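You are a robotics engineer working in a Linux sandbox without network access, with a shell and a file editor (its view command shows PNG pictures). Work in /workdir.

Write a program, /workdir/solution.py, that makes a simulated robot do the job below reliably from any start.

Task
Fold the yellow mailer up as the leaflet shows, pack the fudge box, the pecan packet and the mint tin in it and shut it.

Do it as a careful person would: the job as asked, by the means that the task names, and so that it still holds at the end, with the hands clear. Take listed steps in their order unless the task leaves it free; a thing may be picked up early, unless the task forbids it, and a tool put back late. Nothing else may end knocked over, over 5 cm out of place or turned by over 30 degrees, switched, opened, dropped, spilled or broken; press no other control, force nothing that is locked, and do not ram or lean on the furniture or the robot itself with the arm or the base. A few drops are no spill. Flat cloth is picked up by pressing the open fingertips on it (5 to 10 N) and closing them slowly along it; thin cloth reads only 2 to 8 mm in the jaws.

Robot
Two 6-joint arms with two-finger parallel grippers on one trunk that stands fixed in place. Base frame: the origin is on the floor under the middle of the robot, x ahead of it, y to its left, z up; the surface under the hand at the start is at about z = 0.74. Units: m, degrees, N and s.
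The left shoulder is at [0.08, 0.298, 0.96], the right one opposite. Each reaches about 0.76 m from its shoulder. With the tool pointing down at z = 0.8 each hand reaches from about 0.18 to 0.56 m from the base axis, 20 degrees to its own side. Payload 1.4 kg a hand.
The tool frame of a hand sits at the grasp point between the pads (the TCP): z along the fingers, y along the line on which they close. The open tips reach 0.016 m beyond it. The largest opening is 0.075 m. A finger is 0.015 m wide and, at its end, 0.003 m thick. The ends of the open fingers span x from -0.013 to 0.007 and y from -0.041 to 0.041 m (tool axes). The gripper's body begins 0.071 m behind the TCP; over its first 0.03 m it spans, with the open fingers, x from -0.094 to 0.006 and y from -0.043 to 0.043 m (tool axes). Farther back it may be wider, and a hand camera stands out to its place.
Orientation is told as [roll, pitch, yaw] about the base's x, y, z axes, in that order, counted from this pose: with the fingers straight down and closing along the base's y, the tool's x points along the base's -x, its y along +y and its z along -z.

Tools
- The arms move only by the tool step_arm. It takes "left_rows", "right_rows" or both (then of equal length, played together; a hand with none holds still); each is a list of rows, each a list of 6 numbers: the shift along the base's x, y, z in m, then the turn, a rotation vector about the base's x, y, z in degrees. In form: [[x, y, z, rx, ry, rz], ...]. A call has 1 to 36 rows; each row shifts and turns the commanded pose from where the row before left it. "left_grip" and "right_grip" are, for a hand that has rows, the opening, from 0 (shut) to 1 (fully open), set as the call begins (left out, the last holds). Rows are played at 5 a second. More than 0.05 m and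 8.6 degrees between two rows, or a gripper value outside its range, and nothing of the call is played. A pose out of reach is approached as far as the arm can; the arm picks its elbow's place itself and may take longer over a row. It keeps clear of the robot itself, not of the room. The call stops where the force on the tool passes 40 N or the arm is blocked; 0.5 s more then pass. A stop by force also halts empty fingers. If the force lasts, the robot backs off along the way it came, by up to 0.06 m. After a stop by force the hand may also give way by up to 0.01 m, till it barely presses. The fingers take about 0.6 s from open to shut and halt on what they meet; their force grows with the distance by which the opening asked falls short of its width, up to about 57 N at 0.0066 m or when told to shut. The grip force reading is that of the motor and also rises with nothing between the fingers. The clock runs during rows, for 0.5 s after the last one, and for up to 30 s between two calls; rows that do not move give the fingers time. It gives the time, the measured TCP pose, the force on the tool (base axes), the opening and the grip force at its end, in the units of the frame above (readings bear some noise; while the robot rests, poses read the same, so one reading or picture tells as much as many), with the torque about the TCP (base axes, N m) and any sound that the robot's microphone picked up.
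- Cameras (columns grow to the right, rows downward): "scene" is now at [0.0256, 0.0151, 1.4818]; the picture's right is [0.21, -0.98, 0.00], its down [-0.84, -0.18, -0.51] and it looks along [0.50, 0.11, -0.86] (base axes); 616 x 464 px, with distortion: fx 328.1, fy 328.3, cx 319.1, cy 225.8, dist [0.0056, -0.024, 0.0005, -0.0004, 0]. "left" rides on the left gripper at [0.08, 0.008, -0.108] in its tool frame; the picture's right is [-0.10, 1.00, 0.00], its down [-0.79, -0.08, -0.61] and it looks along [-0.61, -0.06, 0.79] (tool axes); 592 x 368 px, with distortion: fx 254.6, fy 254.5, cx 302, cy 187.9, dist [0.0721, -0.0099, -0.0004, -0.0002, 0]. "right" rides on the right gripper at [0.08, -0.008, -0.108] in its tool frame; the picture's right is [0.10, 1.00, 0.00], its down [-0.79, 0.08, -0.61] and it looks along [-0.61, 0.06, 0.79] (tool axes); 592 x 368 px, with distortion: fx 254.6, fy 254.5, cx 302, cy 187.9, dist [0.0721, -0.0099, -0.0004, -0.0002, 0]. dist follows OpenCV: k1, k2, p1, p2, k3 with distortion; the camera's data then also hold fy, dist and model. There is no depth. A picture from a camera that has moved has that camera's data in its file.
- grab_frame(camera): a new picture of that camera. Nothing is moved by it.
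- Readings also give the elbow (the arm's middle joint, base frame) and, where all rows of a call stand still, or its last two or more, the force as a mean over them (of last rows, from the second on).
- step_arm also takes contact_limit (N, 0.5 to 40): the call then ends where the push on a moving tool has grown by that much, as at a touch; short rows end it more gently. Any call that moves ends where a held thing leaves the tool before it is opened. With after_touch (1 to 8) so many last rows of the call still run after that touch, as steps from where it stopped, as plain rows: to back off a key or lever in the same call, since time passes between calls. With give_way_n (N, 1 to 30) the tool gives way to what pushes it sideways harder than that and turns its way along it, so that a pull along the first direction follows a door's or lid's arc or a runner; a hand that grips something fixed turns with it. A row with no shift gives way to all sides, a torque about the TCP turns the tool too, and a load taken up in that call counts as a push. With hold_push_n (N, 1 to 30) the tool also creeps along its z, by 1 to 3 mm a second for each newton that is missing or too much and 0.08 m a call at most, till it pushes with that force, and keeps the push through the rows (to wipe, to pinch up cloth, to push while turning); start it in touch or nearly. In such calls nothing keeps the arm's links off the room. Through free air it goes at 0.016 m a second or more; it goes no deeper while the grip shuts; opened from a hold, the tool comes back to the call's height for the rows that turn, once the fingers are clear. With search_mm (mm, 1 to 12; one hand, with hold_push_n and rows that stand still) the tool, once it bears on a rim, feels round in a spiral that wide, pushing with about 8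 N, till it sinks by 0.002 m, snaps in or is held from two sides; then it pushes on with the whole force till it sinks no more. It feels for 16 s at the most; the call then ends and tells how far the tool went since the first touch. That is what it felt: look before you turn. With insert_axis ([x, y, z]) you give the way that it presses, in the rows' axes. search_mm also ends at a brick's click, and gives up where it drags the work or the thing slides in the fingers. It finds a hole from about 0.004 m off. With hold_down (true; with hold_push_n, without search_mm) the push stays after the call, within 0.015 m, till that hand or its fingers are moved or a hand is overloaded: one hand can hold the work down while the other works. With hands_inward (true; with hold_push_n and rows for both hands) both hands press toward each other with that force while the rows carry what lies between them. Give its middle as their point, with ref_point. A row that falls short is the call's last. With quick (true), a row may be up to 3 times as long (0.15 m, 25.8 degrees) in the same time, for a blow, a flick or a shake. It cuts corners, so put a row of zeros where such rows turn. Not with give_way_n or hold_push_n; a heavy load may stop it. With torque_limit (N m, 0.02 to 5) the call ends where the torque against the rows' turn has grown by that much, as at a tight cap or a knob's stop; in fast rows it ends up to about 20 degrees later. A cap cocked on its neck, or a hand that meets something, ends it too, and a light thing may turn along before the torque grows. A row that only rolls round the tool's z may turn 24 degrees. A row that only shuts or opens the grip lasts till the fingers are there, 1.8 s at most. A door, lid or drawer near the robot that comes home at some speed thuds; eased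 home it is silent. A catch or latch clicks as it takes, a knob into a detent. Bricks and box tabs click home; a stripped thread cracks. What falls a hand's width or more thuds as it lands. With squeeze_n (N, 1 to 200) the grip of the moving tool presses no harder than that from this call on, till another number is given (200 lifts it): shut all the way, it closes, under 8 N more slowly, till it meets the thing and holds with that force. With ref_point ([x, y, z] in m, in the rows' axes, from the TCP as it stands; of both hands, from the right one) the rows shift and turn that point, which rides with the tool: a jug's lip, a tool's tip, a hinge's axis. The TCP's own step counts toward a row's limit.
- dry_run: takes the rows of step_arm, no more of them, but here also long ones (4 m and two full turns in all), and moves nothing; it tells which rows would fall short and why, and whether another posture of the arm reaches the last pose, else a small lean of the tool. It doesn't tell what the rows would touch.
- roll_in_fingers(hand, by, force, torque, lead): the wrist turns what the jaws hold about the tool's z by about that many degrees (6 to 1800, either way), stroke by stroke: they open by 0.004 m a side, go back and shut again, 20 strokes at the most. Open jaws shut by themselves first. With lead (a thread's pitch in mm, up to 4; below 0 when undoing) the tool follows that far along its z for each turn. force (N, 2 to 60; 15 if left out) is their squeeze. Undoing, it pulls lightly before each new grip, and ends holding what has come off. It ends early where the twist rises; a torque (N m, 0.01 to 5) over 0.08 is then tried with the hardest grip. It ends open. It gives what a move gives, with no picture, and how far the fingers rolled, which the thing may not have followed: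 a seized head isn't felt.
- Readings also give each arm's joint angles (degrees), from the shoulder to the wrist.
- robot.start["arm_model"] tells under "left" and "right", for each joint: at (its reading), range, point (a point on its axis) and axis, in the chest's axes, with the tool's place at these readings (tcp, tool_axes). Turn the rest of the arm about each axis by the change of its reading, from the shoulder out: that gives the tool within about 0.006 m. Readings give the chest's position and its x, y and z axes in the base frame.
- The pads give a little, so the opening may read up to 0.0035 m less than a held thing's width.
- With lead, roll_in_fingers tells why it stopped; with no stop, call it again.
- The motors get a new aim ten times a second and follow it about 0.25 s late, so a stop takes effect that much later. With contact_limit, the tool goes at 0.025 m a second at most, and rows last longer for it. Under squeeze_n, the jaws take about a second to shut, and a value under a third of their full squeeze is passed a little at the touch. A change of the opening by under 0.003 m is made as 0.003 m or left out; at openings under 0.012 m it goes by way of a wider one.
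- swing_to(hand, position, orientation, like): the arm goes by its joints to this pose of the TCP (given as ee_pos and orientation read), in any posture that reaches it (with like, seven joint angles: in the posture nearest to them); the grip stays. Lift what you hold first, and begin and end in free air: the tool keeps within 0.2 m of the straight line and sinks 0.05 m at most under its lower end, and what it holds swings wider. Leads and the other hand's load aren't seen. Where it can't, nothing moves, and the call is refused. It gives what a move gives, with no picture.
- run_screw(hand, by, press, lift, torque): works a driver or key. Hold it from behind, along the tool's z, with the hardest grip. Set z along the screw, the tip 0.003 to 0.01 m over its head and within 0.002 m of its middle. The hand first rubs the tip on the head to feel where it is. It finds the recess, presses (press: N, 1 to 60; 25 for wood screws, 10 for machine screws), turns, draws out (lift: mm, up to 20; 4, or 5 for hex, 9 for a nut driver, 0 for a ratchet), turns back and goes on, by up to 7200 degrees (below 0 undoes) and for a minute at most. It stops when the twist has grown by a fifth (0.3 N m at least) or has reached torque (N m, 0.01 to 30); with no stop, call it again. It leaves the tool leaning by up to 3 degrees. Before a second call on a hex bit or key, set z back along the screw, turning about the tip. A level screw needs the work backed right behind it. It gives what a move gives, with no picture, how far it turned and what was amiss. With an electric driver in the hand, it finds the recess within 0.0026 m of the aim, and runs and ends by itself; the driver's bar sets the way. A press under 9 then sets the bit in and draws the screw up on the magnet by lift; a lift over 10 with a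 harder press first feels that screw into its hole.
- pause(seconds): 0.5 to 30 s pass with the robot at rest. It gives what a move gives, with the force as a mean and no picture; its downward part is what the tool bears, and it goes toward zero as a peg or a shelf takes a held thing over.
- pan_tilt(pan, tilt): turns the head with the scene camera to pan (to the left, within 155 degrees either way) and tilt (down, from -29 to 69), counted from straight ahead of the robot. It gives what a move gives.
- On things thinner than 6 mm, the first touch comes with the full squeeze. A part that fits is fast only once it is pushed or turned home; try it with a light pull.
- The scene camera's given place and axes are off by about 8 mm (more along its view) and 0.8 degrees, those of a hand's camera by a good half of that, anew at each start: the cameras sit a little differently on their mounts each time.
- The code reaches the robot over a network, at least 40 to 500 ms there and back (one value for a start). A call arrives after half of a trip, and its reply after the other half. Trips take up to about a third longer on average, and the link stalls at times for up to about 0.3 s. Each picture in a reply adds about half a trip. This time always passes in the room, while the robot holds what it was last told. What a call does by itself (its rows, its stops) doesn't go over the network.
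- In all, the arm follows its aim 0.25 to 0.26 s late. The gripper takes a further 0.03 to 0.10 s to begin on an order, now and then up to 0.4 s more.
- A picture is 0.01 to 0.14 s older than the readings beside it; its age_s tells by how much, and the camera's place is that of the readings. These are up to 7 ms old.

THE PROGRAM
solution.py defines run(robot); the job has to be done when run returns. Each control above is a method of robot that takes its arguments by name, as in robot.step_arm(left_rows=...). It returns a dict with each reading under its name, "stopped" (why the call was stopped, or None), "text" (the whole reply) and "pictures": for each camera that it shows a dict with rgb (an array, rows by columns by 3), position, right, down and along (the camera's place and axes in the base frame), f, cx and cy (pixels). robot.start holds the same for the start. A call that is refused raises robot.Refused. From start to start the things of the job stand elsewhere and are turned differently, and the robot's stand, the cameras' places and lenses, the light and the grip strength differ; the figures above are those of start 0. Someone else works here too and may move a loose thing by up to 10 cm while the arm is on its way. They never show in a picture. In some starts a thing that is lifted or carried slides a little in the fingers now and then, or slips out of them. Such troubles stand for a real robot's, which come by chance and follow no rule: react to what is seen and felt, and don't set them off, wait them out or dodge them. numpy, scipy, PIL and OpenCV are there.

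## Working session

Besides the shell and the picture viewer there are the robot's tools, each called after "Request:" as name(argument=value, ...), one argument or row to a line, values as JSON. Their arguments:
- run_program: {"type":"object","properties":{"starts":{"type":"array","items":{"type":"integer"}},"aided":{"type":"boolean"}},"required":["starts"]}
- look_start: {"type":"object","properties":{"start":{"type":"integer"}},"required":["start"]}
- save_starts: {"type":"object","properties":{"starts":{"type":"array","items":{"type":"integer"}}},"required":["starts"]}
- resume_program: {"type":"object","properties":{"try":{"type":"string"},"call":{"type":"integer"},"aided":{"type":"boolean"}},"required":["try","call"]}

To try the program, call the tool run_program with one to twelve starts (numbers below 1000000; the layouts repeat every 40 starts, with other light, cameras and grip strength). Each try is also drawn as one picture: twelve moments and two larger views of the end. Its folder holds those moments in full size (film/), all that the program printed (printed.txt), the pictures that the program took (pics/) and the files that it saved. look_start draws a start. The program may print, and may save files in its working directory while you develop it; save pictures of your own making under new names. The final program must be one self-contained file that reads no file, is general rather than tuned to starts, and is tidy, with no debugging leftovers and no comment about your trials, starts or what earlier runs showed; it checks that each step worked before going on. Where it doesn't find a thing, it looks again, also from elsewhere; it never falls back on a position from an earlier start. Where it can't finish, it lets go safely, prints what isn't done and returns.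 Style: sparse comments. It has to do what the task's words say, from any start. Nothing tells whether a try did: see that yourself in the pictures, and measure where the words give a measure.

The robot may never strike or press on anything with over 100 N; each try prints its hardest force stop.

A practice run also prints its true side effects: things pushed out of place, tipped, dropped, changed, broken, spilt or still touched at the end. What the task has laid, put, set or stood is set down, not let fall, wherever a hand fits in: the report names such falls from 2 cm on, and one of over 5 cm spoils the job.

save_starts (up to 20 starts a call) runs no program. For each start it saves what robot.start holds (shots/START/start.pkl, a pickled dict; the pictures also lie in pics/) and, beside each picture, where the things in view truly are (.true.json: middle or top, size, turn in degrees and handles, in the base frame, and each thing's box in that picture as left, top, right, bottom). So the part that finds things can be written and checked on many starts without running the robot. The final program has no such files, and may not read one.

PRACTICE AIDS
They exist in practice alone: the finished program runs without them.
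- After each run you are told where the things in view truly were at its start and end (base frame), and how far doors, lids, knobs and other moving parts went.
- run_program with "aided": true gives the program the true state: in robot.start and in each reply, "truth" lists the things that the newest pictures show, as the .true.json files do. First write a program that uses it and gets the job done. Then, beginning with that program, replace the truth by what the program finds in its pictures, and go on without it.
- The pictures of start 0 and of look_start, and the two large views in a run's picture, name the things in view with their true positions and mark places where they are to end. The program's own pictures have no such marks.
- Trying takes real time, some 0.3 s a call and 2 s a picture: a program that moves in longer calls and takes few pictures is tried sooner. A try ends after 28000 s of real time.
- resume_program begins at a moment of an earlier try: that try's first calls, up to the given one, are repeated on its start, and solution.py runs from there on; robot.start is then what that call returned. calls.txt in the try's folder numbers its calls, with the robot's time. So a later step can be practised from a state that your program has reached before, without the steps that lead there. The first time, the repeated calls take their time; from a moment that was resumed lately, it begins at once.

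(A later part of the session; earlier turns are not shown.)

```bash
cd /workdir && cat dbg.py fake.py full.py last.sh lidlog.sh tmp/shut_wrap.py tmp/tr.py ed.py mont.py; ls runs | tail -30
```

```text
import sys,pickle,glob,os,time,traceback,datetime
from core import *
from dev import tsum,SH
np.set_printoptions(precision=4,suppress=True,linewidth=200)
def readlog(d):
    f=open((glob.glob(f'/workdir/runs/{d}/log.pkl') or sorted(glob.glob(f'/workdir/runs/{d}*/log.pkl')))[0],'rb'); o=[]
    while True:
        try: o.append(pickle.load(f))
        except Exception: return o
_out=[None]
import builtins
def print(*a,**k):
    builtins.print(*a,file=_out[0] or sys.stdout,flush=True)
class Dbg:
    def dinit(s,resume=None):
        s.n=0; s.log=open('log.pkl','wb'); s.fake=type(s.robot).__name__=='Fake'; s.digest=[]; s.wall0=datetime.datetime.now()
        if not s.fake: _out[0]=open('dbg.txt','w')
        if isinstance(resume,list):
            def gap(r):
                e=[e for e in readlog(r[0]) if e['n']<=r[1]][-1]['d']
                return np.abs(np.array(e['start']['chest position'])-s.robot.start['chest position']).sum()*1e3+sum(np.abs(np.array(e['reply'][h+'_ee_pos'])-s.robot.start[h+'_ee_pos']).sum()*1e3 for h in HANDS)+abs(e['reply']['time']-s.robot.start['time'])/20
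            resume=min(resume,key=gap); print('resumed',resume)
        if resume:
            L=readlog(resume[0]); last=[e for e in L if e['n']<=resume[1] and e['name']!='state' or e['n']==resume[1] and len(resume)>2 and e['args']==resume[2]][-1]
            last=[e for e in L if e['n']<=resume[1]][-1] if len(resume)==2 else last
            pickle.dump(last,s.log)
            s.__dict__.update(last['d']); s.n=resume[1]; s.digest=[]
            b=glob.glob(f'/workdir/runs/{resume[0]}*/backdrop.pkl')
            if b: s.backdrop=pickle.load(open(b[0],'rb')); pickle.dump(s.backdrop,open('backdrop.pkl','wb'))
            if s.fake:
                for h in HANDS: s.robot.c[h]=list(s.arm[h].command); s.robot.q[h]=s.arm[h].q
    def dump(s,name='state',a=None):
        d={k:v for k,v in s.__dict__.items() if k not in('robot','log','n','fake','backdrop','digest','wall0') and not callable(v)}; d['reply']={k:v for k,v in s.reply.items() if k not in('pictures','arm_model')}
        pickle.dump(dict(n=s.n,name=name,args=a,d=d),s.log); s.log.flush()
    def call(s,name,**a):
        r=super().call(name,**a); s.n+=1
        s.dump(name,a)
        if name=='grab_frame' and not s.fake:
            p=r['pictures'][a['camera']]; pickle.dump(p,open(f"p{s.n:03d}_{a['camera']}.pkl",'wb'))
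        ex=' '.join(l for l in r['text'].split('\n') if not l.startswith(('time','left_','right_','chest','head','left joints','right joints')))
        ex=re.sub(r'stops so far: \d+, the hardest at \d+ N','',ex)
        if ex.strip() and name!='grab_frame': print(f'  <{s.n}>',ex[:200])
        return r
    def say(s,tag,*hs):
        o=f'[{s.n}] {tag} '
        for h in hs:
            t=s.tip(h); e=s.arm[h].place()[0]-t; F=np.array(s.reply[h+'_force'])
            if hasattr(s,'R'): t,e,F=s.R.T@(t-s.t),s.R.T@e,s.R.T@F
            o+=f'{h[0]}{np.round(t*1e3).astype(int)} e{np.round(e*1e3).astype(int)} F{np.round(F).astype(int)} w{s.reply[h+"_grip_width"]*1e3:.1f}/{s.reply[h+"_gripper_force"]:.0f} '.replace('  ',' ').replace('  ',' ').replace('[ ','[')
        print(o,'|',tsum(s.reply)); s.dump()
    def truthpose(s):
        for t in s.reply.get('truth',[]):
            if t['name']=='yellow mailer': return np.array([*t['centre'][:2],.74]),turn(Z,t['yaw'])
    def surveyed(s):
        s.gauge=(np.zeros(3),np.eye(3))
        if s.truthpose(): t,R=s.truthpose(); G=s.R@R.T; s.gauge=(s.t-G@t,G); s.note('SURVEY gauge',(s.t-t)*1e3,np.degrees(rotvec(G))[2:],'foot',s.foot[:,:2].ravel())
        pickle.dump(s.backdrop,open('backdrop.pkl','wb'))
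    def note(s,*a):
        o=f"[{s.n}] {s.reply.get('time',0):.0f}s "+' '.join(str(np.round(np.array(x,float),2) if isinstance(x,(tuple,np.ndarray)) else x) for x in a); print(o); s.dump('state',str(a[0]))
        if a[0] in('TROUBLE','END'): s.digest.append(o+' | '+tsum(s.reply))
    def seen(s,shape,share):
        o=f'[{s.n}] see q{share:.2f} '
        if s.truthpose() and hasattr(s,'gauge'):
            t,R=s.truthpose(); t,R=s.gauge[0]+s.gauge[1]@t,s.gauge[1]@R
            e=R.T@(shape.t-t)*1e3; a=wrap(shape.yaw-np.degrees(np.arctan2(R[1,0],R[0,0]))); o+=f'err({e[0]:.1f},{e[1]:.1f},{a:.1f}) '
            if np.linalg.norm(e)+2*abs(a)>9: s.digest.append(o)
        o+=f'moved {np.linalg.norm(shape.t-s.t)*1e3:.0f}/{wrap(shape.yaw-s.yaw()):.0f} '+' '.join(f'{SHORT[n]}~{shape.angles[n]:.0f}' for n,d in s.doubts.items() if d>5)
        print(o,'|',tsum(s.reply))
    def seen_item(s,name,score,middle,yaw):
        o=f'[{s.n}] item {name} {score:.2f} {middle[:2].round(3)} {yaw:.0f}'
        for t in s.reply.get('truth',[]):
            if t['name']==name: o+=f" err{np.round((middle-s.gauge[0]-s.gauge[1]@t['centre'])[:2]*1e3)} {wrap(yaw-t['yaw'],180):.0f} tilt {t['tilt']}"
        print(o)
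    def guarded(s,f,*a):
        try: f(*a)
        except Exception as e:
            traceback.print_exc(file=_out[0] or sys.stdout,limit=-3); s.digest.append(f'[{s.n}] FAILED {e!r}')
        s.note('END',s.wall0.strftime('%H:%M:%S'),datetime.datetime.now().strftime('%H:%M:%S'))
        builtins.print('DIGEST\n'+'\n'.join(x[:170] for x in s.digest[-8:]))
NAMES={'front wall':'front','back wall':'back','lid':'lid','tuck flap':'flap'}
for h in HANDS: NAMES.update({f'{h} front ear':f'{h} front ear',f'{h} back ear':f'{h} back ear',f'{h} outer wall':f'{h} wall',f'{h} wall top':f'{h} rim',f'{h} inner wall':f'{h} liner',f'{h} lid wing':f'{h} wing'})
SHORT={v:SH[k] for k,v in NAMES.items()}
def where(s): return '>'.join(f.name for f in traceback.extract_tb(sys.exc_info()[2])[2:])
Dbg.where=where
def rest_of_work(s,first):
    real=s.insist; on=[False]
    def insist(step,*a,**k):
        on[0]|=(step.__name__,*a)[:len(first.split())]==tuple(first.split())
        if on[0]: return real(step,*a,**k)
    s.insist=insist; s.surveyed=lambda:None; call=s.call; s.call=lambda n,**k: call(n,**k) if n!='pan_tilt' else None
    s.work(); del s.insist,s.surveyed,s.call
Dbg.rest_of_work=rest_of_work
import pickle,numpy as np,json,glob
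from dev import *
class Fake:
    fake=True
    class Refused(Exception): pass
    def __init__(s,start=0):
        s.n=start; s.start=pickle.load(open(f'/workdir/shots/{start}/start.pkl','rb')); s.last=dict(s.start)
        s.K={h:Kin(s.start,h) for h in H}; s.q={h:s.K[h].q0.copy() for h in H}
        s.c={h:list(s.K[h].fk(s.q[h])) for h in H}; s.t=0; s.T={}; import core; s.C={h:core.Chain(s.start,h) for h in H}
        for f in glob.glob(f'/workdir/shots/{start}/pics/*.true.json'):
            for t in json.load(open(f))['things']: s.T[t['name']]=t
    def rep(s):
        r=dict(s.last); r['stopped']=None; r['text']='click'; r['time']=s.t
        for h in H:
            p,R=s.K[h].fk(s.q[h]); r[h+'_ee_pos']=list(p); r[h+'_orientation']=list(R2ori(R))
            a=np.zeros(7); a[J]=np.degrees(s.q[h]); r[h+'_joint angles']=list(a)
        s.last=r; return r
    def step_arm(s,**k):
        for h in H:
            if h+'_grip' in k:
                assert 0<=k[h+'_grip']<=1
                s.last[h+'_grip_width']=max(.009,.075*k[h+'_grip']); s.last[h+'_gripper_force']=5
            for row in k.get(h+'_rows',[]):
                s.c[h]=[s.c[h][0]+row[:3],Rot.from_rotvec(row[3:],degrees=True).as_matrix()@s.c[h][1]]
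                s.q[h]=s.C[h].solve(s.c[h][0]+s.c[h][1]@TIP,s.c[h][1],s.q[h])[0]
        s.t+=.5+.2*max(len(k.get(h+'_rows',[])) for h in H)
        return s.rep()
    def grab_frame(s,camera): return dict(pictures={camera:s.start['pictures'][camera]},text='')
    def swing_to(s,**k): s.t+=.9; return s.rep()
    def pause(s,seconds): s.t+=seconds; return s.rep()
    def pan_tilt(s,**k): return s.rep()
def blind(start,quiet=True):
    """The whole job with perfect, made-up perception: finds reach and code errors."""
    import job,pack,sight,dbg,io,contextlib,os
    from core import np,turn,Z
    f=Fake(start); os.chdir('/workdir/tmp')
    class B(dbg.Dbg,job.Job):
        def survey(s):
            s.away(); m=f.T['yellow mailer']; s.t,s.R=np.array([*m['centre'][:2],.74]),turn(Z,m['yaw'])
            x=FOOT[start]; s.foot=np.array([[x,-.1,.74],[x,.28,.74]]); s.leaflet=x-.02; s.edge=x-.46
            s.items={n:(np.array([*f.T[n]['centre'][:2],.74]),f.T[n]['yaw']) for n in pack.ITEMS if n in f.T}
        def locate(s): return 0
        def glance(s): return sight.Shape.__new__(type('S',(sight.Shape,),dict(t=s.t,yaw=s.yaw()))),1
        def look(s,c): return None
        def spot(s,*n): pass
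        def check_load(s,*a): pass
        def see_lid(s):
            tip,R=s.vantage('right',s.point('right',40,-20,70),s.vector('right',*sight.slope(70,0)),s.vector('right',1,0,0),.14); c=s.point('right',135,-130,170); s.play({'right':s.glide('right',c,R)}); s.move('right',(tip,),(c,)); s.lids=getattr(s,'lids',0)+1; s.angles['lid'],s.angles['flap']=[(70,20),(40,52),(68,100),(90,90)][s.lids-1]; return s.angles['lid'],s.angles['flap']
        def say(s,*a): pass
        def packed(s,n,f): return n in s.__dict__.setdefault('laid',set()) or s.laid.add(n)
        def rake(s,n):
            super().rake(n); m,y=s.items[n]; w=(np.array([.42,np.sign(m[1])*.3,.74])-m); s.items[n]=m+w*min(1,.09/np.linalg.norm(w)),y; s.digest.append('rake '+n)
        def park(s,n): super().park(n); s.digest.append(f'park {n[:4]} {s.items[n][0][:2].round(2)}')
        def lead(s,w): super().lead(w); s.digest.append('lead')
    pack.find_item=lambda v,n,m,r,yaws,*a:(2,m,np.mean(yaws))
    b=B(f); b.dinit(); o=io.StringIO()
    with contextlib.redirect_stdout(o): b.guarded(b.work)
    if not quiet: print('\n'.join(l for l in o.getvalue().split('\n') if 'click' not in l))
    print(start,f'{f.t:.0f}s',b.n,'; '.join(x[:130] for x in b.digest if 'END' not in x))
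FOOT=dict(enumerate([.72,.72,.7,.75,.69,.72,.73,.78,.7,.72,.74,.62,.76,.76,.7,.74,.72,.68,.68,.68,.7,.76,.7,.75,.74,.81,.76,.72,.74,.68,.66,.7,.64,.66,.69,.79,.68,.72,.7,.62]))
if __name__=='__main__':
    import sys
    a=[int(x) for x in sys.argv[1:]] or range(40)
    for n in a: blind(n,len(a)>1)
import sys; sys.path.insert(0,'/workdir')
from dbg import *
from job import *
class B(Dbg,Job): pass
def run(robot):
    b=B(robot); b.dinit(); b.guarded(b.work)
#!/bin/bash
d=/workdir/runs/$1; [ -d $d ] || d=$(ls -d /workdir/runs/${1}* | tail -1)
sed -e 's/M\[[^]]*\] //' $d/dbg.txt | grep -v '^  File\|^    \|^Trace' | cut -c1-${W:-230}
W=200 ./last.sh $1 | sed -E 's/ (F|B|lfe|rfe|lbe|rbe|lo|ro|lt|rt|li|ri|lw|rw)=[-0-9.]+//g; s/ w0.0\/[0-9]+ //g; s/ t0//; s/(follow .*\]) e\[[^]]*\]/\1/; s/  */ /g; s/([0-9]\.[0-9])[0-9]+/\1/g'
import sys; sys.path.insert(0,'/workdir')
from dbg import *
from job import *
class B(Dbg,Job):
    def go(self):
        self.shut()
def run(robot):
    b=B(robot); b.dinit([('093_start0',421),('093_start3',494),('093_start7',423)]); b.guarded(b.go)
import sys; sys.path.insert(0,'/workdir')
from dbg import *
run,n0,n1=sys.argv[1],int(sys.argv[2]),int(sys.argv[3]); drop=sys.argv[4] if len(sys.argv)>4 else 'F|B|lfe|rfe|lbe|rbe|lo|ro|lt|rt|li|ri'
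for e in readlog(run):
    if e['name'] in('step_arm','swing_to') and n0<=e['n']<=n1:
        d=e['d']; r=d['reply']; o=f"{e['n']} "
        for h in HANDS:
            if e['name']=='swing_to' or h+'_rows' not in e['args']: continue
            a=d['arm'][h]; t=a.place(a.joints(r))[0]; f=lambda v:' '.join(str(int(round(x))) for x in v)
            o+=f"{h[0]}{len(e['args'][h+'_rows'])}[{f(d['R'].T@(t-d['t'])*1e3)}] e[{f(d['R'].T@(a.place()[0]-t)*1e3)}] F[{f(d['R'].T@np.array(r[h+'_force']))}] w{r[h+'_grip_width']*1e3:.1f}/{r[h+'_gripper_force']:.0f} "
        print(o,re.sub(f' ({drop})=[-0-9.]+','',tsum(r)))
def sub(f,a,b,n=1):
    s=open(f).read(); assert s.count(a)>=1,(f,a); open(f,'w').write(s.replace(a,b) if n==0 else s.replace(a,b,n))
import sys,glob
from PIL import Image,ImageDraw
# usage: mont.py out cols scale files...
out,cols,sc=sys.argv[1],int(sys.argv[2]),float(sys.argv[3])
fs=sys.argv[4:]
ims=[]
for f in fs:
    m=Image.open(f).convert('RGB')
    if f.endswith('left.png') or f.endswith('right.png'): m=m.rotate(180)
    m=m.resize((int(m.width*sc),int(m.height*sc)),Image.LANCZOS)
    ImageDraw.Draw(m).text((3,3),f.split('/')[-1],fill=(0,255,0)); ims.append(m)
w=max(m.width for m in ims);h=max(m.height for m in ims)
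W=Image.new('RGB',(w*cols,h*((len(ims)+cols-1)//cols)))
for i,m in enumerate(ims): W.paste(m,((i%cols)*w,(i//cols)*h))
W.save(out)
102_start0
103_start3
104_start10
104_start11
104_start17
104_start22
104_start25
104_start5
105_start1
105_start10
105_start11
105_start17
105_start2
105_start22
105_start25
105_start5
105_start6
105_start8
106_start1
106_start11
106_start12
106_start17
106_start2
106_start22
106_start25
106_start4
106_start5
106_start6
106_start8
106_start9
```

```bash
cd /workdir && W=210 ./last.sh 106_start2 | sed -n '/STEP fold_left_side/,/STEP centre/p' | sed -E 's/ (lw|rw|L|T)=[-0-9.]+//g' | cut -c1-200
```

```text
[327] 605s STEP fold_left_side
[328] see q0.96 err(0.5,0.3,0.6) moved 0/-0 B~56 | y-86 t0 F=76 B=57 lfe=77 rfe=76 rbe=74 lo=39 lt=1 li=25 ro=42 rt=1 ri=22 
  <329> stops so far: 3
  <330> stops so far: 3
  <331> stops so far: 3
[331] stood r[96 -21 53] e[-4 -1 -2] F[2 -1 2] w44.7/1  | y-86 t0 F=76 B=57 lfe=77 rfe=83 rbe=78 lo=39 lt=1 li=25 ro=70.7 rt=2 ri=23 
  <332> stops so far: 3
[332] front l[-62 -57 44] e[5 -3 4] F[-1 -1 4] w2.6/56 r[98 -21 53] e[-6 -1 -2] F[2 -2 3] w44.7/1  | y-86 t0 F=88 B=57 lfe=81 rfe=87 rbe=77 lo=33 lt=1 li=25 ro=70.2 rt=2 ri=24 
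  <333> stops so far: 3
[333] pinched r[94 -19 57] e[-2 -3 -6] F[2 -3 5] w5.1/56  | y-86 t0 F=88 B=56 lfe=81 rfe=90 rbe=90 lo=32 lt=1 li=25 ro=90.4 ri=4 
  <334> stops so far: 3
  <335> stops so far: 3
  <336> stops so far: 3
  <337> stops so far: 3
[338] see q0.94 err(-0.3,1.2,-0.0) moved 2/-1 B~55 | y-86 t0 F=88 B=56 lfe=81 rfe=90 rbe=90 lo=32 lt=1 li=25 ro=90.4 
  <339> stops so far: 3
  <340> stops so far: 3
  <341> stops so far: 3
  <342> stops so far: 3
[342] pinched l[-101 50 45] e[4 1 3] F[0 0 3] w2.4/19  | y-86 t0 F=88 B=57 lfe=81 rfe=90 rbe=90 lo=32 lt=1 li=25 ro=90.4 
  <343> stops so far: 3
[343] upright l[-93 23 36] e[2 2 2] F[0 2 4] w2.4/19  | y-86 t0 F=88 B=91 lfe=81 rfe=90 rbe=90 lo=32 lt=1 li=25 ro=90.4 
  <344> stops so far: 3
  <345> stops so far: 3
  <346> stops so far: 3
  <347> stops so far: 3
  <348> stops so far: 3
[349] see q0.96 err(0.1,0.9,0.6) moved 1/1 B~90 | y-86 t0 F=88 B=91 lfe=81 rfe=90 rbe=90 lt=1 li=25 ro=90.4 
  <350> stops so far: 3
  <351> stops so far: 3
  <352> stops so far: 3
[352] stood l[-91 -20 92] e[1 -2 0] F[-2 -1 1] w0.0/43  | y-86 t0 F=88 B=91 lfe=90 rfe=90 lbe=90 rbe=91 lo=89.8 lt=4 li=28 ro=90.4 
  <353> stops so far: 3
  <354> stops so far: 3
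[354] down l[-77 -18 54] e[-3 -4 -4] F[-1 -1 1] w44.2/0  | y-86 t0 F=88 B=91 lfe=90 rfe=90 lbe=90 rbe=91 lo=90.0 lt=66.1 li=56 ro=90.4 
  <355> stops so far: 3
[355] low l[-82 -10 22] e[-4 -2 -3] F[2 1 0] w44.2/0  | y-86 t0 F=88 B=90 lfe=89 rfe=90 lbe=89 rbe=91 lo=88.9 lt=97.0 li=54 ro=90.4 
  <356> stops so far: 3
[356] squeezed l[-93 -9 22] e[7 -3 -3] F[-5 -1 3] w11.4/26  | y-87 t0 F=88 B=90 lfe=90 rfe=90 lbe=90 rbe=91 lo=90.4 lt=68.6 li=111.4 ro=90.4 
  <357> stops so far: 3
  <358> stops so far: 3
[358] gripped l[-92 -11 25] e[4 -3 2] F[-2 1 0] w9.7/22  | y-86 t0 F=88 B=90 lfe=90 rfe=90 lbe=90 rbe=91 lo=90.4 lt=67.5 li=112.4 ro=90.4 
  <359> stops so far: 3
[359] dragged l[-92 -17 19] e[4 3 8] F[-2 2 14] w9.7/22  | y-86 t0 F=88 B=90 lfe=90 rfe=90 lbe=90 rbe=91 lo=90.4 lt=67.5 li=112.4 ro=90.4 
  <360> stops so far: 3
  <361> stops so far: 3
  <362> stops so far: 3
[362] eased l[-91 -18 22] e[3 4 5] F[1 0 -1] w16.7/1  | y-86 t0 F=88 B=90 lfe=90 rfe=90 lbe=90 rbe=91 lo=89.5 lt=70.8 li=103.3 ro=90.4 
  <363> stops so far: 3
  <364> stops so far: 3
[364] gripped l[-93 -18 22] e[5 3 5] F[-1 1 0] w9.7/13  | y-86 t0 F=88 B=90 lfe=90 rfe=90 lbe=90 rbe=91 lo=90.4 lt=72.0 li=108.1 ro=90.4 
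  <365> stops so far: 3 stopped in row 11 (left hand): the held thing left the tool; the commanded pose is now the measured one
  <366> stops so far: 3
  <367> stops so far: 3
[367] dragged l[-93 -24 15] e[5 10 12] F[-4 0 20] w9.0/43  | y-86 t0 F=88 B=90 lfe=90 rfe=90 lbe=90 rbe=91 lo=90.4 lt=74.2 li=106.0 ro=90.4 
  <368> stops so far: 3
  <369> stops so far: 3
  <370> stops so far: 3
[370] eased l[-93 -20 21] e[5 6 6] F[-1 1 0] w17.2/0  | y-86 t0 F=88 B=90 lfe=90 rfe=90 lbe=90 rbe=91 lo=89.8 lt=74.2 li=105.0 ro=90.4 
  <371> stops so far: 3
  <372> stops so far: 3 stopped in row 3 (left hand): the held thing left the tool; the commanded pose is now the measured one
  <373> stops so far: 3
  <374> stops so far: 3
[374] gripped l[-94 -19 22] e[6 5 5] F[-5 -1 1] w9.0/53  | y-86 t0 F=88 B=90 lfe=90 rfe=90 lbe=90 rbe=91 lo=90.4 lt=73.2 li=107.0 ro=90.4 
  <375> stops so far: 3
[375] dragged l[-93 -26 16] e[5 11 11] F[-4 2 17] w9.0/54  | y-86 t0 F=88 B=90 lfe=90 rfe=90 lbe=90 rbe=91 lo=90.4 lt=73.2 li=107.0 ro=90.4 
  <376> stops so far: 3
  <377> stops so far: 3
  <378> stops so far: 3
[378] eased l[-92 -20 23] e[4 6 4] F[0 1 -1] w16.9/0  | y-86 t0 F=88 B=90 lfe=90 rfe=90 lbe=90 rbe=91 lo=89.8 lt=73.1 li=106.0 ro=90.4 
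  <379> stops so far: 3
  <380> stops so far: 3
[380] gripped l[-94 -20 23] e[6 6 4] F[-2 0 0] w10.6/4  | y-86 t0 F=88 B=90 lfe=90 rfe=90 lbe=90 rbe=91 lo=90.4 lt=73.8 li=106.3 ro=90.4 
  <381> stops so far: 3 stopped in row 11 (left hand): the held thing left the tool; the commanded pose is now the measured one
  <382> stops so far: 3
  <383> stops so far: 3
[383] dragged l[-94 -26 11] e[6 12 16] F[-1 6 15] w10.3/2  | y-86 t0 F=88 B=90 lfe=90 rfe=90 lbe=90 rbe=91 lo=90.0 lt=76.0 li=104.2 ro=90.4 
  <384> stops so far: 3
  <385> stops so far: 3
  <386> stops so far: 3
[386] eased l[-95 -19 17] e[7 4 10] F[-1 1 -1] w17.2/0  | y-86 t0 F=88 B=90 lfe=90 rfe=90 lbe=90 rbe=91 lo=89.7 lt=75.8 li=103.4 ro=90.4 
  <387> stops so far: 3
  <388> stops so far: 3
[388] gripped l[-95 -19 18] e[7 4 9] F[-3 2 0] w10.1/10  | y-86 t0 F=88 B=90 lfe=90 rfe=90 lbe=90 rbe=91 lo=90.4 lt=76.2 li=104.0 ro=90.4 
  <389> stops so far: 3
[389] dragged l[-95 -26 11] e[7 12 16] F[0 4 14] w9.9/8  | y-86 t0 F=88 B=89 lfe=90 rfe=90 lbe=90 rbe=91 lo=90.4 lt=77.4 li=102.8 ro=90.4 
  <390> stops so far: 3
  <391> stops so far: 3
  <392> stops so far: 3
[392] eased l[-94 -19 18] e[6 5 9] F[-1 1 0] w16.9/0  | y-85 t0 F=88 B=89 lfe=90 rfe=90 lbe=90 rbe=91 lo=89.7 lt=77.4 li=101.8 ro=90.4 
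  <393> stops so far: 3
  <394> stops so far: 3
[394] gripped l[-95 -19 19] e[7 5 8] F[-2 2 0] w9.7/22  | y-86 t0 F=88 B=89 lfe=90 rfe=90 lbe=90 rbe=91 lo=90.4 lt=76.7 li=103.5 ro=90.4 
  <395> stops so far: 3
[395] dragged l[-95 -26 13] e[7 12 14] F[-2 3 16] w9.7/22  | y-85 t0 F=88 B=89 lfe=90 rfe=90 lbe=90 rbe=91 lo=90.4 lt=76.7 li=103.6 ro=90.4 
  <396> stops so far: 3
  <397> stops so far: 3
  <398> stops so far: 3
[398] eased l[-94 -20 19] e[6 6 8] F[-1 1 0] w16.5/0  | y-85 t0 F=88 B=89 lfe=90 rfe=90 lbe=90 rbe=91 lo=89.7 lt=76.3 li=102.9 ro=90.4 
  <399> stops so far: 3
  <400> stops so far: 3
[400] gripped l[-96 -20 19] e[8 6 8] F[-2 1 0] w10.8/9  | y-85 t0 F=88 B=89 lfe=90 rfe=90 lbe=90 rbe=91 lo=90.4 lt=76.7 li=103.5 ro=90.4 
  <401> stops so far: 3 stopped in row 11 (left hand): the held thing left the tool; the commanded pose is now the measured one
  <402> stops so far: 3
  <403> stops so far: 3
[403] dragged l[-95 -27 11] e[7 12 16] F[-1 5 16] w9.9/4  | y-85 t0 F=88 B=89 lfe=90 rfe=90 lbe=90 rbe=91 lo=90.4 lt=77.6 li=102.7 ro=90.4 
  <404> stops so far: 3
  <405> stops so far: 3
  <406> stops so far: 3
[406] eased l[-95 -20 18] e[7 6 9] F[-1 1 -1] w16.9/0  | y-85 t0 F=88 B=89 lfe=90 rfe=90 lbe=90 rbe=91 lo=89.7 lt=77.2 li=102.0 ro=90.4 
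  <407> stops so far: 3
  <408> stops so far: 3 stopped in row 5 (left hand): the held thing left the tool; the commanded pose is now the measured one
  <409> stops so far: 3
  <410> stops so far: 3
[410] gripped l[-96 -19 20] e[8 4 7] F[-4 1 0] w8.8/52  | y-86 t1 F=88 B=89 lfe=90 rfe=90 lbe=90 rbe=91 lo=90.4 lt=75.2 li=105.0 ro=90.4 
  <411> stops so far: 3
[411] dragged l[-96 -26 13] e[8 11 14] F[-4 2 16] w9.0/52  | y-85 t0 F=88 B=89 lfe=90 rfe=90 lbe=90 rbe=91 lo=90.4 lt=75.5 li=104.8 ro=90.4 
  <412> stops so far: 3
  <413> stops so far: 3
  <414> stops so far: 3
[414] eased l[-95 -20 20] e[7 6 7] F[0 1 -3] w17.2/1  | y-85 t0 F=88 B=89 lfe=90 rfe=90 lbe=90 rbe=91 lo=89.8 lt=75.3 li=103.9 ro=90.4 
  <415> stops so far: 3
  <416> stops so far: 3
[416] gripped l[-98 -20 20] e[10 6 7] F[-2 1 -1] w11.2/6  | y-85 t0 F=88 B=89 lfe=90 rfe=90 lbe=90 rbe=91 lo=90.4 lt=75.7 li=104.5 ro=90.4 
  <417> stops so far: 3 stopped in row 11 (left hand): the held thing left the tool; the commanded pose is now the measured one
  <418> stops so far: 3
  <419> stops so far: 3
[419] dragged l[-97 -27 10] e[9 13 17] F[-2 7 14] w10.3/2  | y-85 t0 F=88 B=89 lfe=90 rfe=90 lbe=90 rbe=91 lo=90.2 lt=76.2 li=104.0 ro=90.4 
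  <420> stops so far: 3
  <421> stops so far: 3
  <422> stops so far: 3
[422] eased l[-96 -21 19] e[8 7 8] F[-1 2 -2] w17.4/1  | y-85 t0 F=88 B=89 lfe=90 rfe=90 lbe=90 rbe=91 lo=89.8 lt=76.1 li=103.1 ro=90.4 
  <423> stops so far: 3
  <424> stops so far: 3
  <425> stops so far: 3
[426] see q0.96 err(-1.0,0.7,0.5) moved 7/1 B~87 lo~88 | y-85 t0 F=88 B=88 lfe=90 rfe=90 rbe=91 lo=89.7 lt=77.6 ro=90.4 
[426] 798s STEP fold_right_side
  <427> stops so far: 3
  <428> stops so far: 3
  <429> stops so far: 3
  <430> stops so far: 3
[430] pinched l[-93 -24 47] e[3 3 1] F[0 -2 3] w8.8/34  | y-85 t0 F=88 B=88 lfe=90 rfe=90 rbe=91 lo=90.3 lt=77.8 li=102.5 ro=90.4 
  <431> stops so far: 3
[431] holds l[-93 -26 45] e[3 4 3] F[-1 -1 12] w8.8/34  | y-85 t0 F=88 B=88 lfe=90 rfe=90 rbe=91 lo=90.3 lt=77.8 li=102.5 ro=90.4 
  <432> stops so far: 3
  <433> stops so far: 3
  <434> stops so far: 3
  <435> stops so far: 3
[436] see q0.96 err(0.7,0.8,0.1) moved 1/-0 ro~49 | y-85 t0 F=83 B=87 lfe=90 rfe=81 lo=90.3 lt=77.8 li=102.5 rt=1 ri=17 
  <437> stops so far: 3
  <438> stops so far: 3
  <439> stops so far: 3
[439] stood r[91 -19 92] e[-1 -3 0] F[1 -1 0] w0.0/43  | y-85 t0 F=83 B=86 lfe=90 rfe=90 rbe=90 lo=90.3 lt=77.8 li=102.5 ro=90.1 rt=3 ri=19 
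  <440> stops so far: 3
  <441> stops so far: 3
[441] down r[78 -17 55] e[2 -5 -5] F[1 -1 3] w44.4/0  | y-85 t0 F=83 B=86 lfe=90 rfe=90 rbe=90 lo=90.3 lt=77.8 li=102.5 ro=90.1 rt=77.9 ri=44 
  <442> stops so far: 3
[442] low r[79 -7 24] e[7 -5 -5] F[-2 0 1] w44.4/0  | y-85 t0 F=83 B=86 lfe=90 rfe=90 rbe=90 lo=90.3 lt=77.8 li=102.5 ro=90.1 rt=87.5 ri=60 
  <443> stops so far: 3
[443] squeezed r[90 -6 26] e[-4 -6 -7] F[6 -1 6] w9.9/31  | y-84 t1 F=83 B=86 lfe=90 rfe=90 rbe=90 lo=90.4 lt=79.0 li=101.3 ro=90.4 rt=67.6 ri=112.3 
  <444> stops so far: 3
  <445> stops so far: 3
[445] gripped r[90 -10 27] e[-2 -4 0] F[0 1 0] w9.9/9  | y-84 t0 F=83 B=86 lfe=90 rfe=90 rbe=90 lo=90.4 lt=78.3 li=102.0 ro=90.4 rt=68.3 ri=111.7 
  <446> stops so far: 3
[446] dragged r[88 -17 17] e[0 3 10] F[0 4 9] w9.9/8  | y-84 t0 F=83 B=86 lfe=90 rfe=90 rbe=90 lo=90.4 lt=78.0 li=102.2 ro=90.3 rt=73.7 ri=106.5 
  <447> stops so far: 3
  <448> stops so far: 3
  <449> stops so far: 3
[449] eased r[90 -19 23] e[-2 5 4] F[0 1 0] w16.7/0  | y-84 t0 F=83 B=85 lfe=90 rfe=90 rbe=90 lo=90.4 lt=78.1 li=102.2 ro=89.7 rt=73.6 ri=105.5 
  <450> stops so far: 3
  <451> stops so far: 3
[451] gripped r[90 -19 23] e[-2 5 4] F[1 0 0] w9.7/13  | y-84 t0 F=83 B=85 lfe=90 rfe=90 rbe=90 lo=90.4 lt=78.1 li=102.2 ro=90.4 rt=74.0 ri=106.2 
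  <452> stops so far: 3
[452] dragged r[88 -26 14] e[0 12 13] F[-2 4 15] w9.7/12  | y-84 t0 F=83 B=85 lfe=90 rfe=90 rbe=90 lo=90.4 lt=78.0 li=102.2 ro=90.4 rt=76.4 ri=103.8 
  <453> stops so far: 3
  <454> stops so far: 3
  <455> stops so far: 3
[455] eased r[93 -22 22] e[-5 8 5] F[2 0 0] w17.6/0  | y-84 t0 F=83 B=85 lfe=90 rfe=90 rbe=90 lo=90.4 lt=78.1 li=102.2 ro=89.7 rt=76.2 ri=103.0 
  <456> stops so far: 3
  <457> stops so far: 3
[457] gripped r[91 -21 22] e[-3 7 5] F[2 1 1] w9.2/30  | y-84 t0 F=83 B=85 lfe=90 rfe=90 rbe=90 lo=90.4 lt=78.2 li=102.1 ro=90.4 rt=75.5 ri=104.8 
  <458> stops so far: 3
[458] dragged r[89 -28 14] e[-1 13 13] F[0 2 17] w9.2/29  | y-84 t0 F=83 B=85 lfe=90 rfe=90 rbe=90 lo=90.3 lt=77.9 li=102.4 ro=90.4 rt=75.2 ri=105.0 
  <459> stops so far: 3
  <460> stops so far: 3
  <461> stops so far: 3
[461] eased r[94 -23 21] e[-6 9 6] F[0 0 -1] w17.2/0  | y-84 t0 F=83 B=85 lfe=90 rfe=90 rbe=90 lo=90.3 lt=77.9 li=102.4 ro=89.7 rt=74.7 ri=104.5 
  <462> stops so far: 3
  <463> stops so far: 3
[463] gripped r[92 -23 22] e[-4 8 5] F[2 0 0] w9.7/8  | y-84 t0 F=83 B=85 lfe=90 rfe=90 rbe=90 lo=90.3 lt=77.9 li=102.4 ro=90.4 rt=74.5 ri=105.7 
  <464> stops so far: 3
[464] dragged r[90 -29 13] e[-2 15 14] F[-1 4 13] w9.7/8  | y-84 t0 F=83 B=85 lfe=90 rfe=90 rbe=90 lo=90.3 lt=77.7 li=102.6 ro=90.4 rt=75.7 ri=104.5 
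  <465> stops so far: 3
  <466> stops so far: 3
  <467> stops so far: 3
[467] eased r[93 -23 20] e[-5 9 7] F[0 -1 -1] w16.7/0  | y-84 t0 F=83 B=85 lfe=90 rfe=90 rbe=90 lo=90.3 lt=77.7 li=102.6 ro=89.7 rt=75.4 ri=103.8 
  <468> stops so far: 3
  <469> stops so far: 3
[469] gripped r[92 -22 21] e[-4 8 6] F[2 0 1] w9.2/28  | y-84 t0 F=83 B=85 lfe=90 rfe=90 rbe=90 lo=90.4 lt=78.0 li=102.3 ro=90.4 rt=74.4 ri=105.8 
  <470> stops so far: 3
[470] dragged r[90 -29 13] e[-2 15 14] F[0 1 16] w9.2/28  | y-85 t0 F=83 B=85 lfe=90 rfe=90 rbe=90 lo=90.3 lt=77.7 li=102.6 ro=90.4 rt=74.3 ri=105.9 
  <471> stops so far: 3
  <472> stops so far: 3
  <473> stops so far: 3
[473] eased r[93 -21 22] e[-5 7 5] F[0 0 -1] w17.2/0  | y-85 t0 F=83 B=85 lfe=90 rfe=90 rbe=90 lo=90.3 lt=77.6 li=102.6 ro=89.7 rt=73.9 ri=105.3 
  <474> stops so far: 3
  <475> stops so far: 3
[475] gripped r[93 -21 22] e[-5 7 5] F[1 0 1] w9.9/6  | y-84 t0 F=83 B=85 lfe=90 rfe=90 rbe=90 lo=90.3 lt=77.7 li=102.6 ro=90.4 rt=73.2 ri=106.9 
  <476> stops so far: 3
[476] dragged r[90 -29 11] e[-2 15 16] F[-1 4 11] w9.9/6  | y-85 t0 F=82 B=85 lfe=90 rfe=90 rbe=90 lo=90.3 lt=77.6 li=102.6 ro=90.4 rt=74.5 ri=105.7 
  <477> stops so far: 3
  <478> stops so far: 3
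  <479> stops so far: 3
[479] eased r[94 -22 18] e[-6 8 9] F[0 0 -1] w16.7/0  | y-85 t0 F=82 B=85 lfe=90 rfe=90 rbe=90 lo=90.3 lt=77.7 li=102.6 ro=89.7 rt=74.0 ri=105.1 
  <480> stops so far: 3
  <481> stops so far: 3 stopped in row 5 (right hand): the held thing left the tool; the commanded pose is now the measured one
  <482> stops so far: 3
  <483> stops so far: 3
[483] gripped r[92 -22 21] e[-4 8 6] F[4 -4 0] w8.6/56  | y-84 t1 F=82 B=85 lfe=90 rfe=90 rbe=90 lo=90.4 lt=78.9 li=101.4 ro=90.4 rt=71.9 ri=108.2 
  <484> stops so far: 3
[484] dragged r[90 -29 11] e[-2 15 16] F[1 2 14] w8.8/56  | y-85 t0 F=83 B=85 lfe=90 rfe=90 rbe=90 lo=90.2 lt=77.5 li=102.8 ro=90.4 rt=72.8 ri=107.4 
  <485> stops so far: 3
  <486> stops so far: 3
  <487> stops so far: 3
[487] eased r[94 -23 19] e[-6 8 8] F[0 1 -1] w16.7/0  | y-85 t0 F=82 B=85 lfe=90 rfe=90 rbe=90 lo=90.2 lt=77.5 li=102.8 ro=89.8 rt=69.4 ri=109.2 
  <488> stops so far: 3
  <489> stops so far: 3
[489] gripped r[93 -21 20] e[-5 7 7] F[0 0 0] w10.1/4  | y-85 t0 F=83 B=85 lfe=90 rfe=90 rbe=90 lo=90.3 lt=77.5 li=102.8 ro=90.4 rt=68.4 ri=111.6 
  <490> stops so far: 3
[490] dragged r[90 -29 10] e[-2 15 17] F[0 5 10] w9.9/3  | y-85 t0 F=82 B=85 lfe=90 rfe=90 rbe=90 lo=90.2 lt=77.5 li=102.8 ro=90.3 rt=70.7 ri=109.3 
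  <491> stops so far: 3
  <492> stops so far: 3
  <493> stops so far: 3
[493] eased r[90 -23 18] e[-2 8 9] F[0 0 -1] w17.2/1  | y-85 t0 F=82 B=85 lfe=90 rfe=89 rbe=89 lo=90.2 lt=77.5 li=102.8 ro=89.5 rt=69.6 ri=104.5 
  <494> stops so far: 3
  <495> stops so far: 3
[495] gripped r[92 -22 21] e[-4 7 6] F[2 1 0] w9.0/35  | y-85 t1 F=82 B=85 lfe=90 rfe=90 rbe=90 lo=90.4 lt=78.6 li=101.7 ro=90.4 rt=66.3 ri=113.7 
  <496> stops so far: 3
[496] dragged r[90 -29 11] e[-2 14 16] F[0 2 14] w9.0/35  | y-85 t0 F=82 B=85 lfe=90 rfe=90 rbe=90 lo=90.2 lt=77.4 li=102.8 ro=90.4 rt=66.4 ri=113.5 
  <497> stops so far: 3
  <498> stops so far: 3
  <499> stops so far: 3
[499] eased r[91 -23 20] e[-3 9 7] F[-1 0 -1] w17.2/0  | y-85 t0 F=82 B=85 lfe=90 rfe=89 rbe=90 lo=90.2 lt=77.4 li=102.9 ro=89.7 rt=66.3 ri=108.2 
  <500> stops so far: 3
  <501> stops so far: 3
  <502> stops so far: 3
[503] see q0.96 err(0.7,0.7,0.7) moved 3/1 ro~49 | y-85 t0 F=83 B=83 lfe=90 lo=90.1 lt=77.3 li=102.9 ro=50 rt=45 ri=67.8 
[503] 948s TROUBLE not locked right
[504] see q0.96 err(1.0,0.7,0.7) moved 0/0 ro~49 | y-85 t0 F=83 B=83 lfe=90 lo=90.1 lt=77.3 li=102.9 ro=50 rt=45 ri=67.8 
  <505> stops so far: 3
  <506> stops so far: 3
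  <507> stops so far: 3
[507] stood r[73 -22 68] e[-5 0 6] F[1 -2 -1] w63.8/1  | y-85 t0 F=83 B=83 lfe=90 rfe=88 rbe=88 lo=90.3 lt=77.5 li=102.8 ro=81.4 rt=45 ri=67.9 
  <508> stops so far: 3
[508] down r[80 -20 52] e[0 -2 -2] F[1 -1 2] w44.0/0  | y-85 t0 F=83 B=82 lfe=90 rfe=88 rbe=88 lo=90.1 lt=77.2 li=103.0 ro=84.7 rt=52 ri=78.3 
  <509> stops so far: 3
[509] low r[84 -12 22] e[2 0 -3] F[-2 1 0] w44.0/0  | y-85 t0 F=83 B=83 lfe=90 rfe=89 rbe=89 lo=90.1 lt=77.2 li=103.0 ro=88.3 rt=63.5 ri=90.7 
  <510> stops so far: 3
[510] squeezed r[90 -10 23] e[-4 -2 -4] F[4 0 4] w9.7/29  | y-84 t1 F=83 B=83 lfe=90 rfe=90 rbe=90 lo=90.4 lt=78.6 li=101.7 ro=90.4 rt=68.6 ri=112.8 
  <511> stops so far: 3
  <512> stops so far: 3
[512] gripped r[90 -12 25] e[-2 -2 2] F[0 1 0] w9.7/10  | y-84 t1 F=83 B=83 lfe=90 rfe=90 rbe=90 lo=90.4 lt=77.7 li=102.6 ro=90.4 rt=69.5 ri=111.9 
  <513> stops so far: 3
[513] dragged r[88 -18 16] e[0 4 11] F[-2 3 13] w9.7/11  | y-84 t0 F=83 B=83 lfe=90 rfe=90 rbe=90 lo=90.2 lt=77.1 li=103.1 ro=90.4 rt=71.7 ri=107.9 
  <514> stops so far: 3
  <515> stops so far: 3
  <516> stops so far: 3
[516] eased r[91 -19 21] e[-3 5 6] F[1 0 -1] w16.5/0  | y-84 t0 F=83 B=83 lfe=90 rfe=90 rbe=90 lo=90.2 lt=77.1 li=103.1 ro=89.8 rt=71.3 ri=106.9 
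  <517> stops so far: 3
  <518> stops so far: 3
[518] gripped r[90 -19 22] e[-2 5 5] F[1 0 0] w9.5/13  | y-84 t0 F=83 B=83 lfe=90 rfe=90 rbe=90 lo=90.3 lt=77.2 li=103.1 ro=90.4 rt=71.5 ri=108.1 
  <519> stops so far: 3
[519] dragged r[88 -26 13] e[0 12 14] F[0 4 16] w9.5/12  | y-84 t0 F=83 B=83 lfe=90 rfe=90 rbe=90 lo=90.2 lt=77.1 li=103.2 ro=90.4 rt=73.8 ri=105.8 
  <520> stops so far: 3
  <521> stops so far: 3
  <522> stops so far: 3
[522] eased r[93 -23 20] e[-5 9 7] F[-1 -1 -1] w17.4/1  | y-84 t0 F=83 B=83 lfe=90 rfe=90 rbe=90 lo=90.2 lt=77.1 li=103.2 ro=89.7 rt=73.4 ri=104.9 
  <523> stops so far: 3
  <524> stops so far: 3
[524] gripped r[92 -22 21] e[-4 8 6] F[2 -1 1] w9.0/30  | y-84 t0 F=83 B=83 lfe=90 rfe=90 rbe=90 lo=90.3 lt=77.2 li=103.0 ro=90.4 rt=74.7 ri=106.7 
  <525> stops so far: 3
[525] dragged r[89 -29 13] e[-1 15 14] F[0 2 14] w9.0/30  | y-84 t0 F=83 B=83 lfe=90 rfe=90 rbe=90 lo=90.0 lt=77.1 li=103.2 ro=90.4 rt=73.0 ri=106.6 
  <526> stops so far: 3
  <527> stops so far: 3
  <528> stops so far: 3
[528] eased r[93 -21 21] e[-5 7 6] F[0 0 -1] w17.2/0  | y-84 t0 F=83 B=83 lfe=90 rfe=90 rbe=90 lo=90.0 lt=77.1 li=103.2 ro=89.7 rt=72.5 ri=106.0 
  <529> stops so far: 3
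  <530> stops so far: 3
[530] gripped r[92 -21 22] e[-4 6 5] F[0 0 1] w9.7/9  | y-84 t0 F=83 B=83 lfe=90 rfe=90 rbe=90 lo=90.0 lt=77.1 li=103.2 ro=90.4 rt=74.2 ri=107.2 
  <531> stops so far: 3
[531] dragged r[89 -28 12] e[-1 14 15] F[0 3 12] w9.9/9  | y-84 t0 F=83 B=83 lfe=90 rfe=90 rbe=90 lo=90.0 lt=77.0 li=103.3 ro=90.4 rt=75.6 ri=105.8 
  <532> stops so far: 3
  <533> stops so far: 3
  <534> stops so far: 3
[534] eased r[93 -23 19] e[-5 8 8] F[1 0 -2] w16.7/0  | y-84 t0 F=82 B=83 lfe=90 rfe=90 rbe=90 lo=90.0 lt=77.0 li=103.3 ro=89.7 rt=75.4 ri=104.9 
  <535> stops so far: 3
  <536> stops so far: 3 stopped in row 4 (right hand): the held thing left the tool; the commanded pose is now the measured one
  <537> stops so far: 3
  <538> stops so far: 3
[538] gripped r[91 -22 22] e[-3 8 5] F[2 0 1] w8.6/56  | y-84 t1 F=82 B=83 lfe=90 rfe=90 rbe=90 lo=90.4 lt=77.9 li=102.3 ro=90.4 rt=73.3 ri=108.1 
  <539> stops so far: 3
[539] dragged r[89 -30 12] e[-1 16 15] F[1 2 14] w8.8/56  | y-84 t0 F=82 B=83 lfe=90 rfe=90 rbe=90 lo=90.0 lt=77.0 li=103.3 ro=90.4 rt=73.9 ri=107.5 
  <540> stops so far: 3
  <541> stops so far: 3
  <542> stops so far: 3
[542] eased r[91 -24 20] e[-3 10 7] F[0 -1 -1] w16.7/0  | y-84 t0 F=82 B=83 lfe=90 rfe=89 rbe=89 lo=90.1 lt=77.0 li=103.3 ro=89.6 rt=70.4 ri=106.4 
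  <543> stops so far: 3
  <544> stops so far: 3
[544] gripped r[92 -24 21] e[-4 9 6] F[1 -1 0] w10.1/4  | y-84 t0 F=82 B=83 lfe=90 rfe=90 rbe=90 lo=90.2 lt=77.0 li=103.3 ro=90.3 rt=68.1 ri=111.8 
  <545> stops so far: 3
[545] dragged r[89 -31 11] e[-1 17 16] F[-1 4 11] w9.9/2  | y-84 t0 F=82 B=83 lfe=90 rfe=90 rbe=90 lo=90.2 lt=76.9 li=103.4 ro=90.1 rt=69.7 ri=110.2 
  <546> stops so far: 3
  <547> stops so far: 3
  <548> stops so far: 3
[548] eased r[92 -24 18] e[-4 10 9] F[0 0 -1] w17.2/0  | y-84 t0 F=82 B=83 lfe=90 rfe=90 rbe=90 lo=90.2 lt=76.9 li=103.4 ro=89.7 rt=69.0 ri=107.7 
  <549> stops so far: 3
  <550> stops so far: 3
[550] gripped r[91 -23 19] e[-3 9 8] F[-1 0 -1] w9.7/9  | y-84 t0 F=82 B=83 lfe=90 rfe=90 rbe=90 lo=90.3 lt=76.9 li=103.3 ro=90.4 rt=67.6 ri=112.0 
  <551> stops so far: 3
[551] dragged r[89 -30 11] e[-1 16 16] F[-1 3 11] w9.7/9  | y-84 t0 F=82 B=83 lfe=90 rfe=90 rbe=90 lo=90.2 lt=76.8 li=103.4 ro=90.4 rt=71.5 ri=109.9 
  <552> stops so far: 3
  <553> stops so far: 3
  <554> stops so far: 3
[554] eased r[92 -21 20] e[-4 6 7] F[-1 0 -2] w16.5/0  | y-84 t0 F=82 B=83 lfe=90 rfe=90 rbe=90 lo=90.2 lt=76.8 li=103.4 ro=89.8 rt=69.2 ri=109.2 
  <555> stops so far: 3
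  <556> stops so far: 3
[556] gripped r[91 -20 22] e[-3 5 5] F[1 2 1] w9.0/26  | y-84 t1 F=82 B=83 lfe=90 rfe=90 rbe=90 lo=90.4 lt=77.6 li=102.7 ro=90.4 rt=68.5 ri=111.1 
  <557> stops so far: 3
[557] dragged r[89 -27 13] e[-1 13 14] F[0 1 13] w9.0/27  | y-85 t0 F=82 B=83 lfe=90 rfe=90 rbe=90 lo=90.2 lt=76.8 li=103.5 ro=90.4 rt=68.6 ri=111.0 
  <558> stops so far: 3
  <559> stops so far: 3
  <560> stops so far: 3
[560] eased r[90 -22 21] e[-2 8 6] F[0 -1 -1] w17.2/1  | y-85 t0 F=82 B=83 lfe=90 rfe=89 rbe=89 lo=90.2 lt=76.8 li=103.5 ro=89.6 rt=67.8 ri=105.5 
  <561> stops so far: 3
  <562> stops so far: 3
[562] gripped r[91 -21 21] e[-3 7 6] F[1 -1 0] w9.9/8  | y-84 t0 F=82 B=83 lfe=90 rfe=90 rbe=90 lo=90.3 lt=76.9 li=103.3 ro=90.4 rt=67.8 ri=111.8 
  <563> stops so far: 3
[563] dragged r[89 -29 12] e[-1 14 15] F[-2 3 10] w9.9/8  | y-84 t0 F=82 B=83 lfe=90 rfe=90 rbe=90 lo=90.2 lt=76.8 li=103.4 ro=90.4 rt=70.7 ri=108.9 
  <564> stops so far: 3
  <565> stops so far: 3
  <566> stops so far: 3
[566] eased r[93 -23 20] e[-5 9 7] F[0 1 -2] w16.7/0  | y-85 t0 F=82 B=83 lfe=90 rfe=90 rbe=90 lo=90.3 lt=76.8 li=103.5 ro=89.8 rt=70.9 ri=107.5 
  <567> stops so far: 3
  <568> stops so far: 3
  <569> stops so far: 3
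[570] see q0.96 err(1.8,1.2,0.3) moved 2/1 ro~89 | y-84 t0 F=82 B=83 lfe=90 rfe=90 lo=90.3 lt=76.8 li=103.5 rt=71.7 
  <571> stops so far: 3
[571] 1087s STEP centre
```

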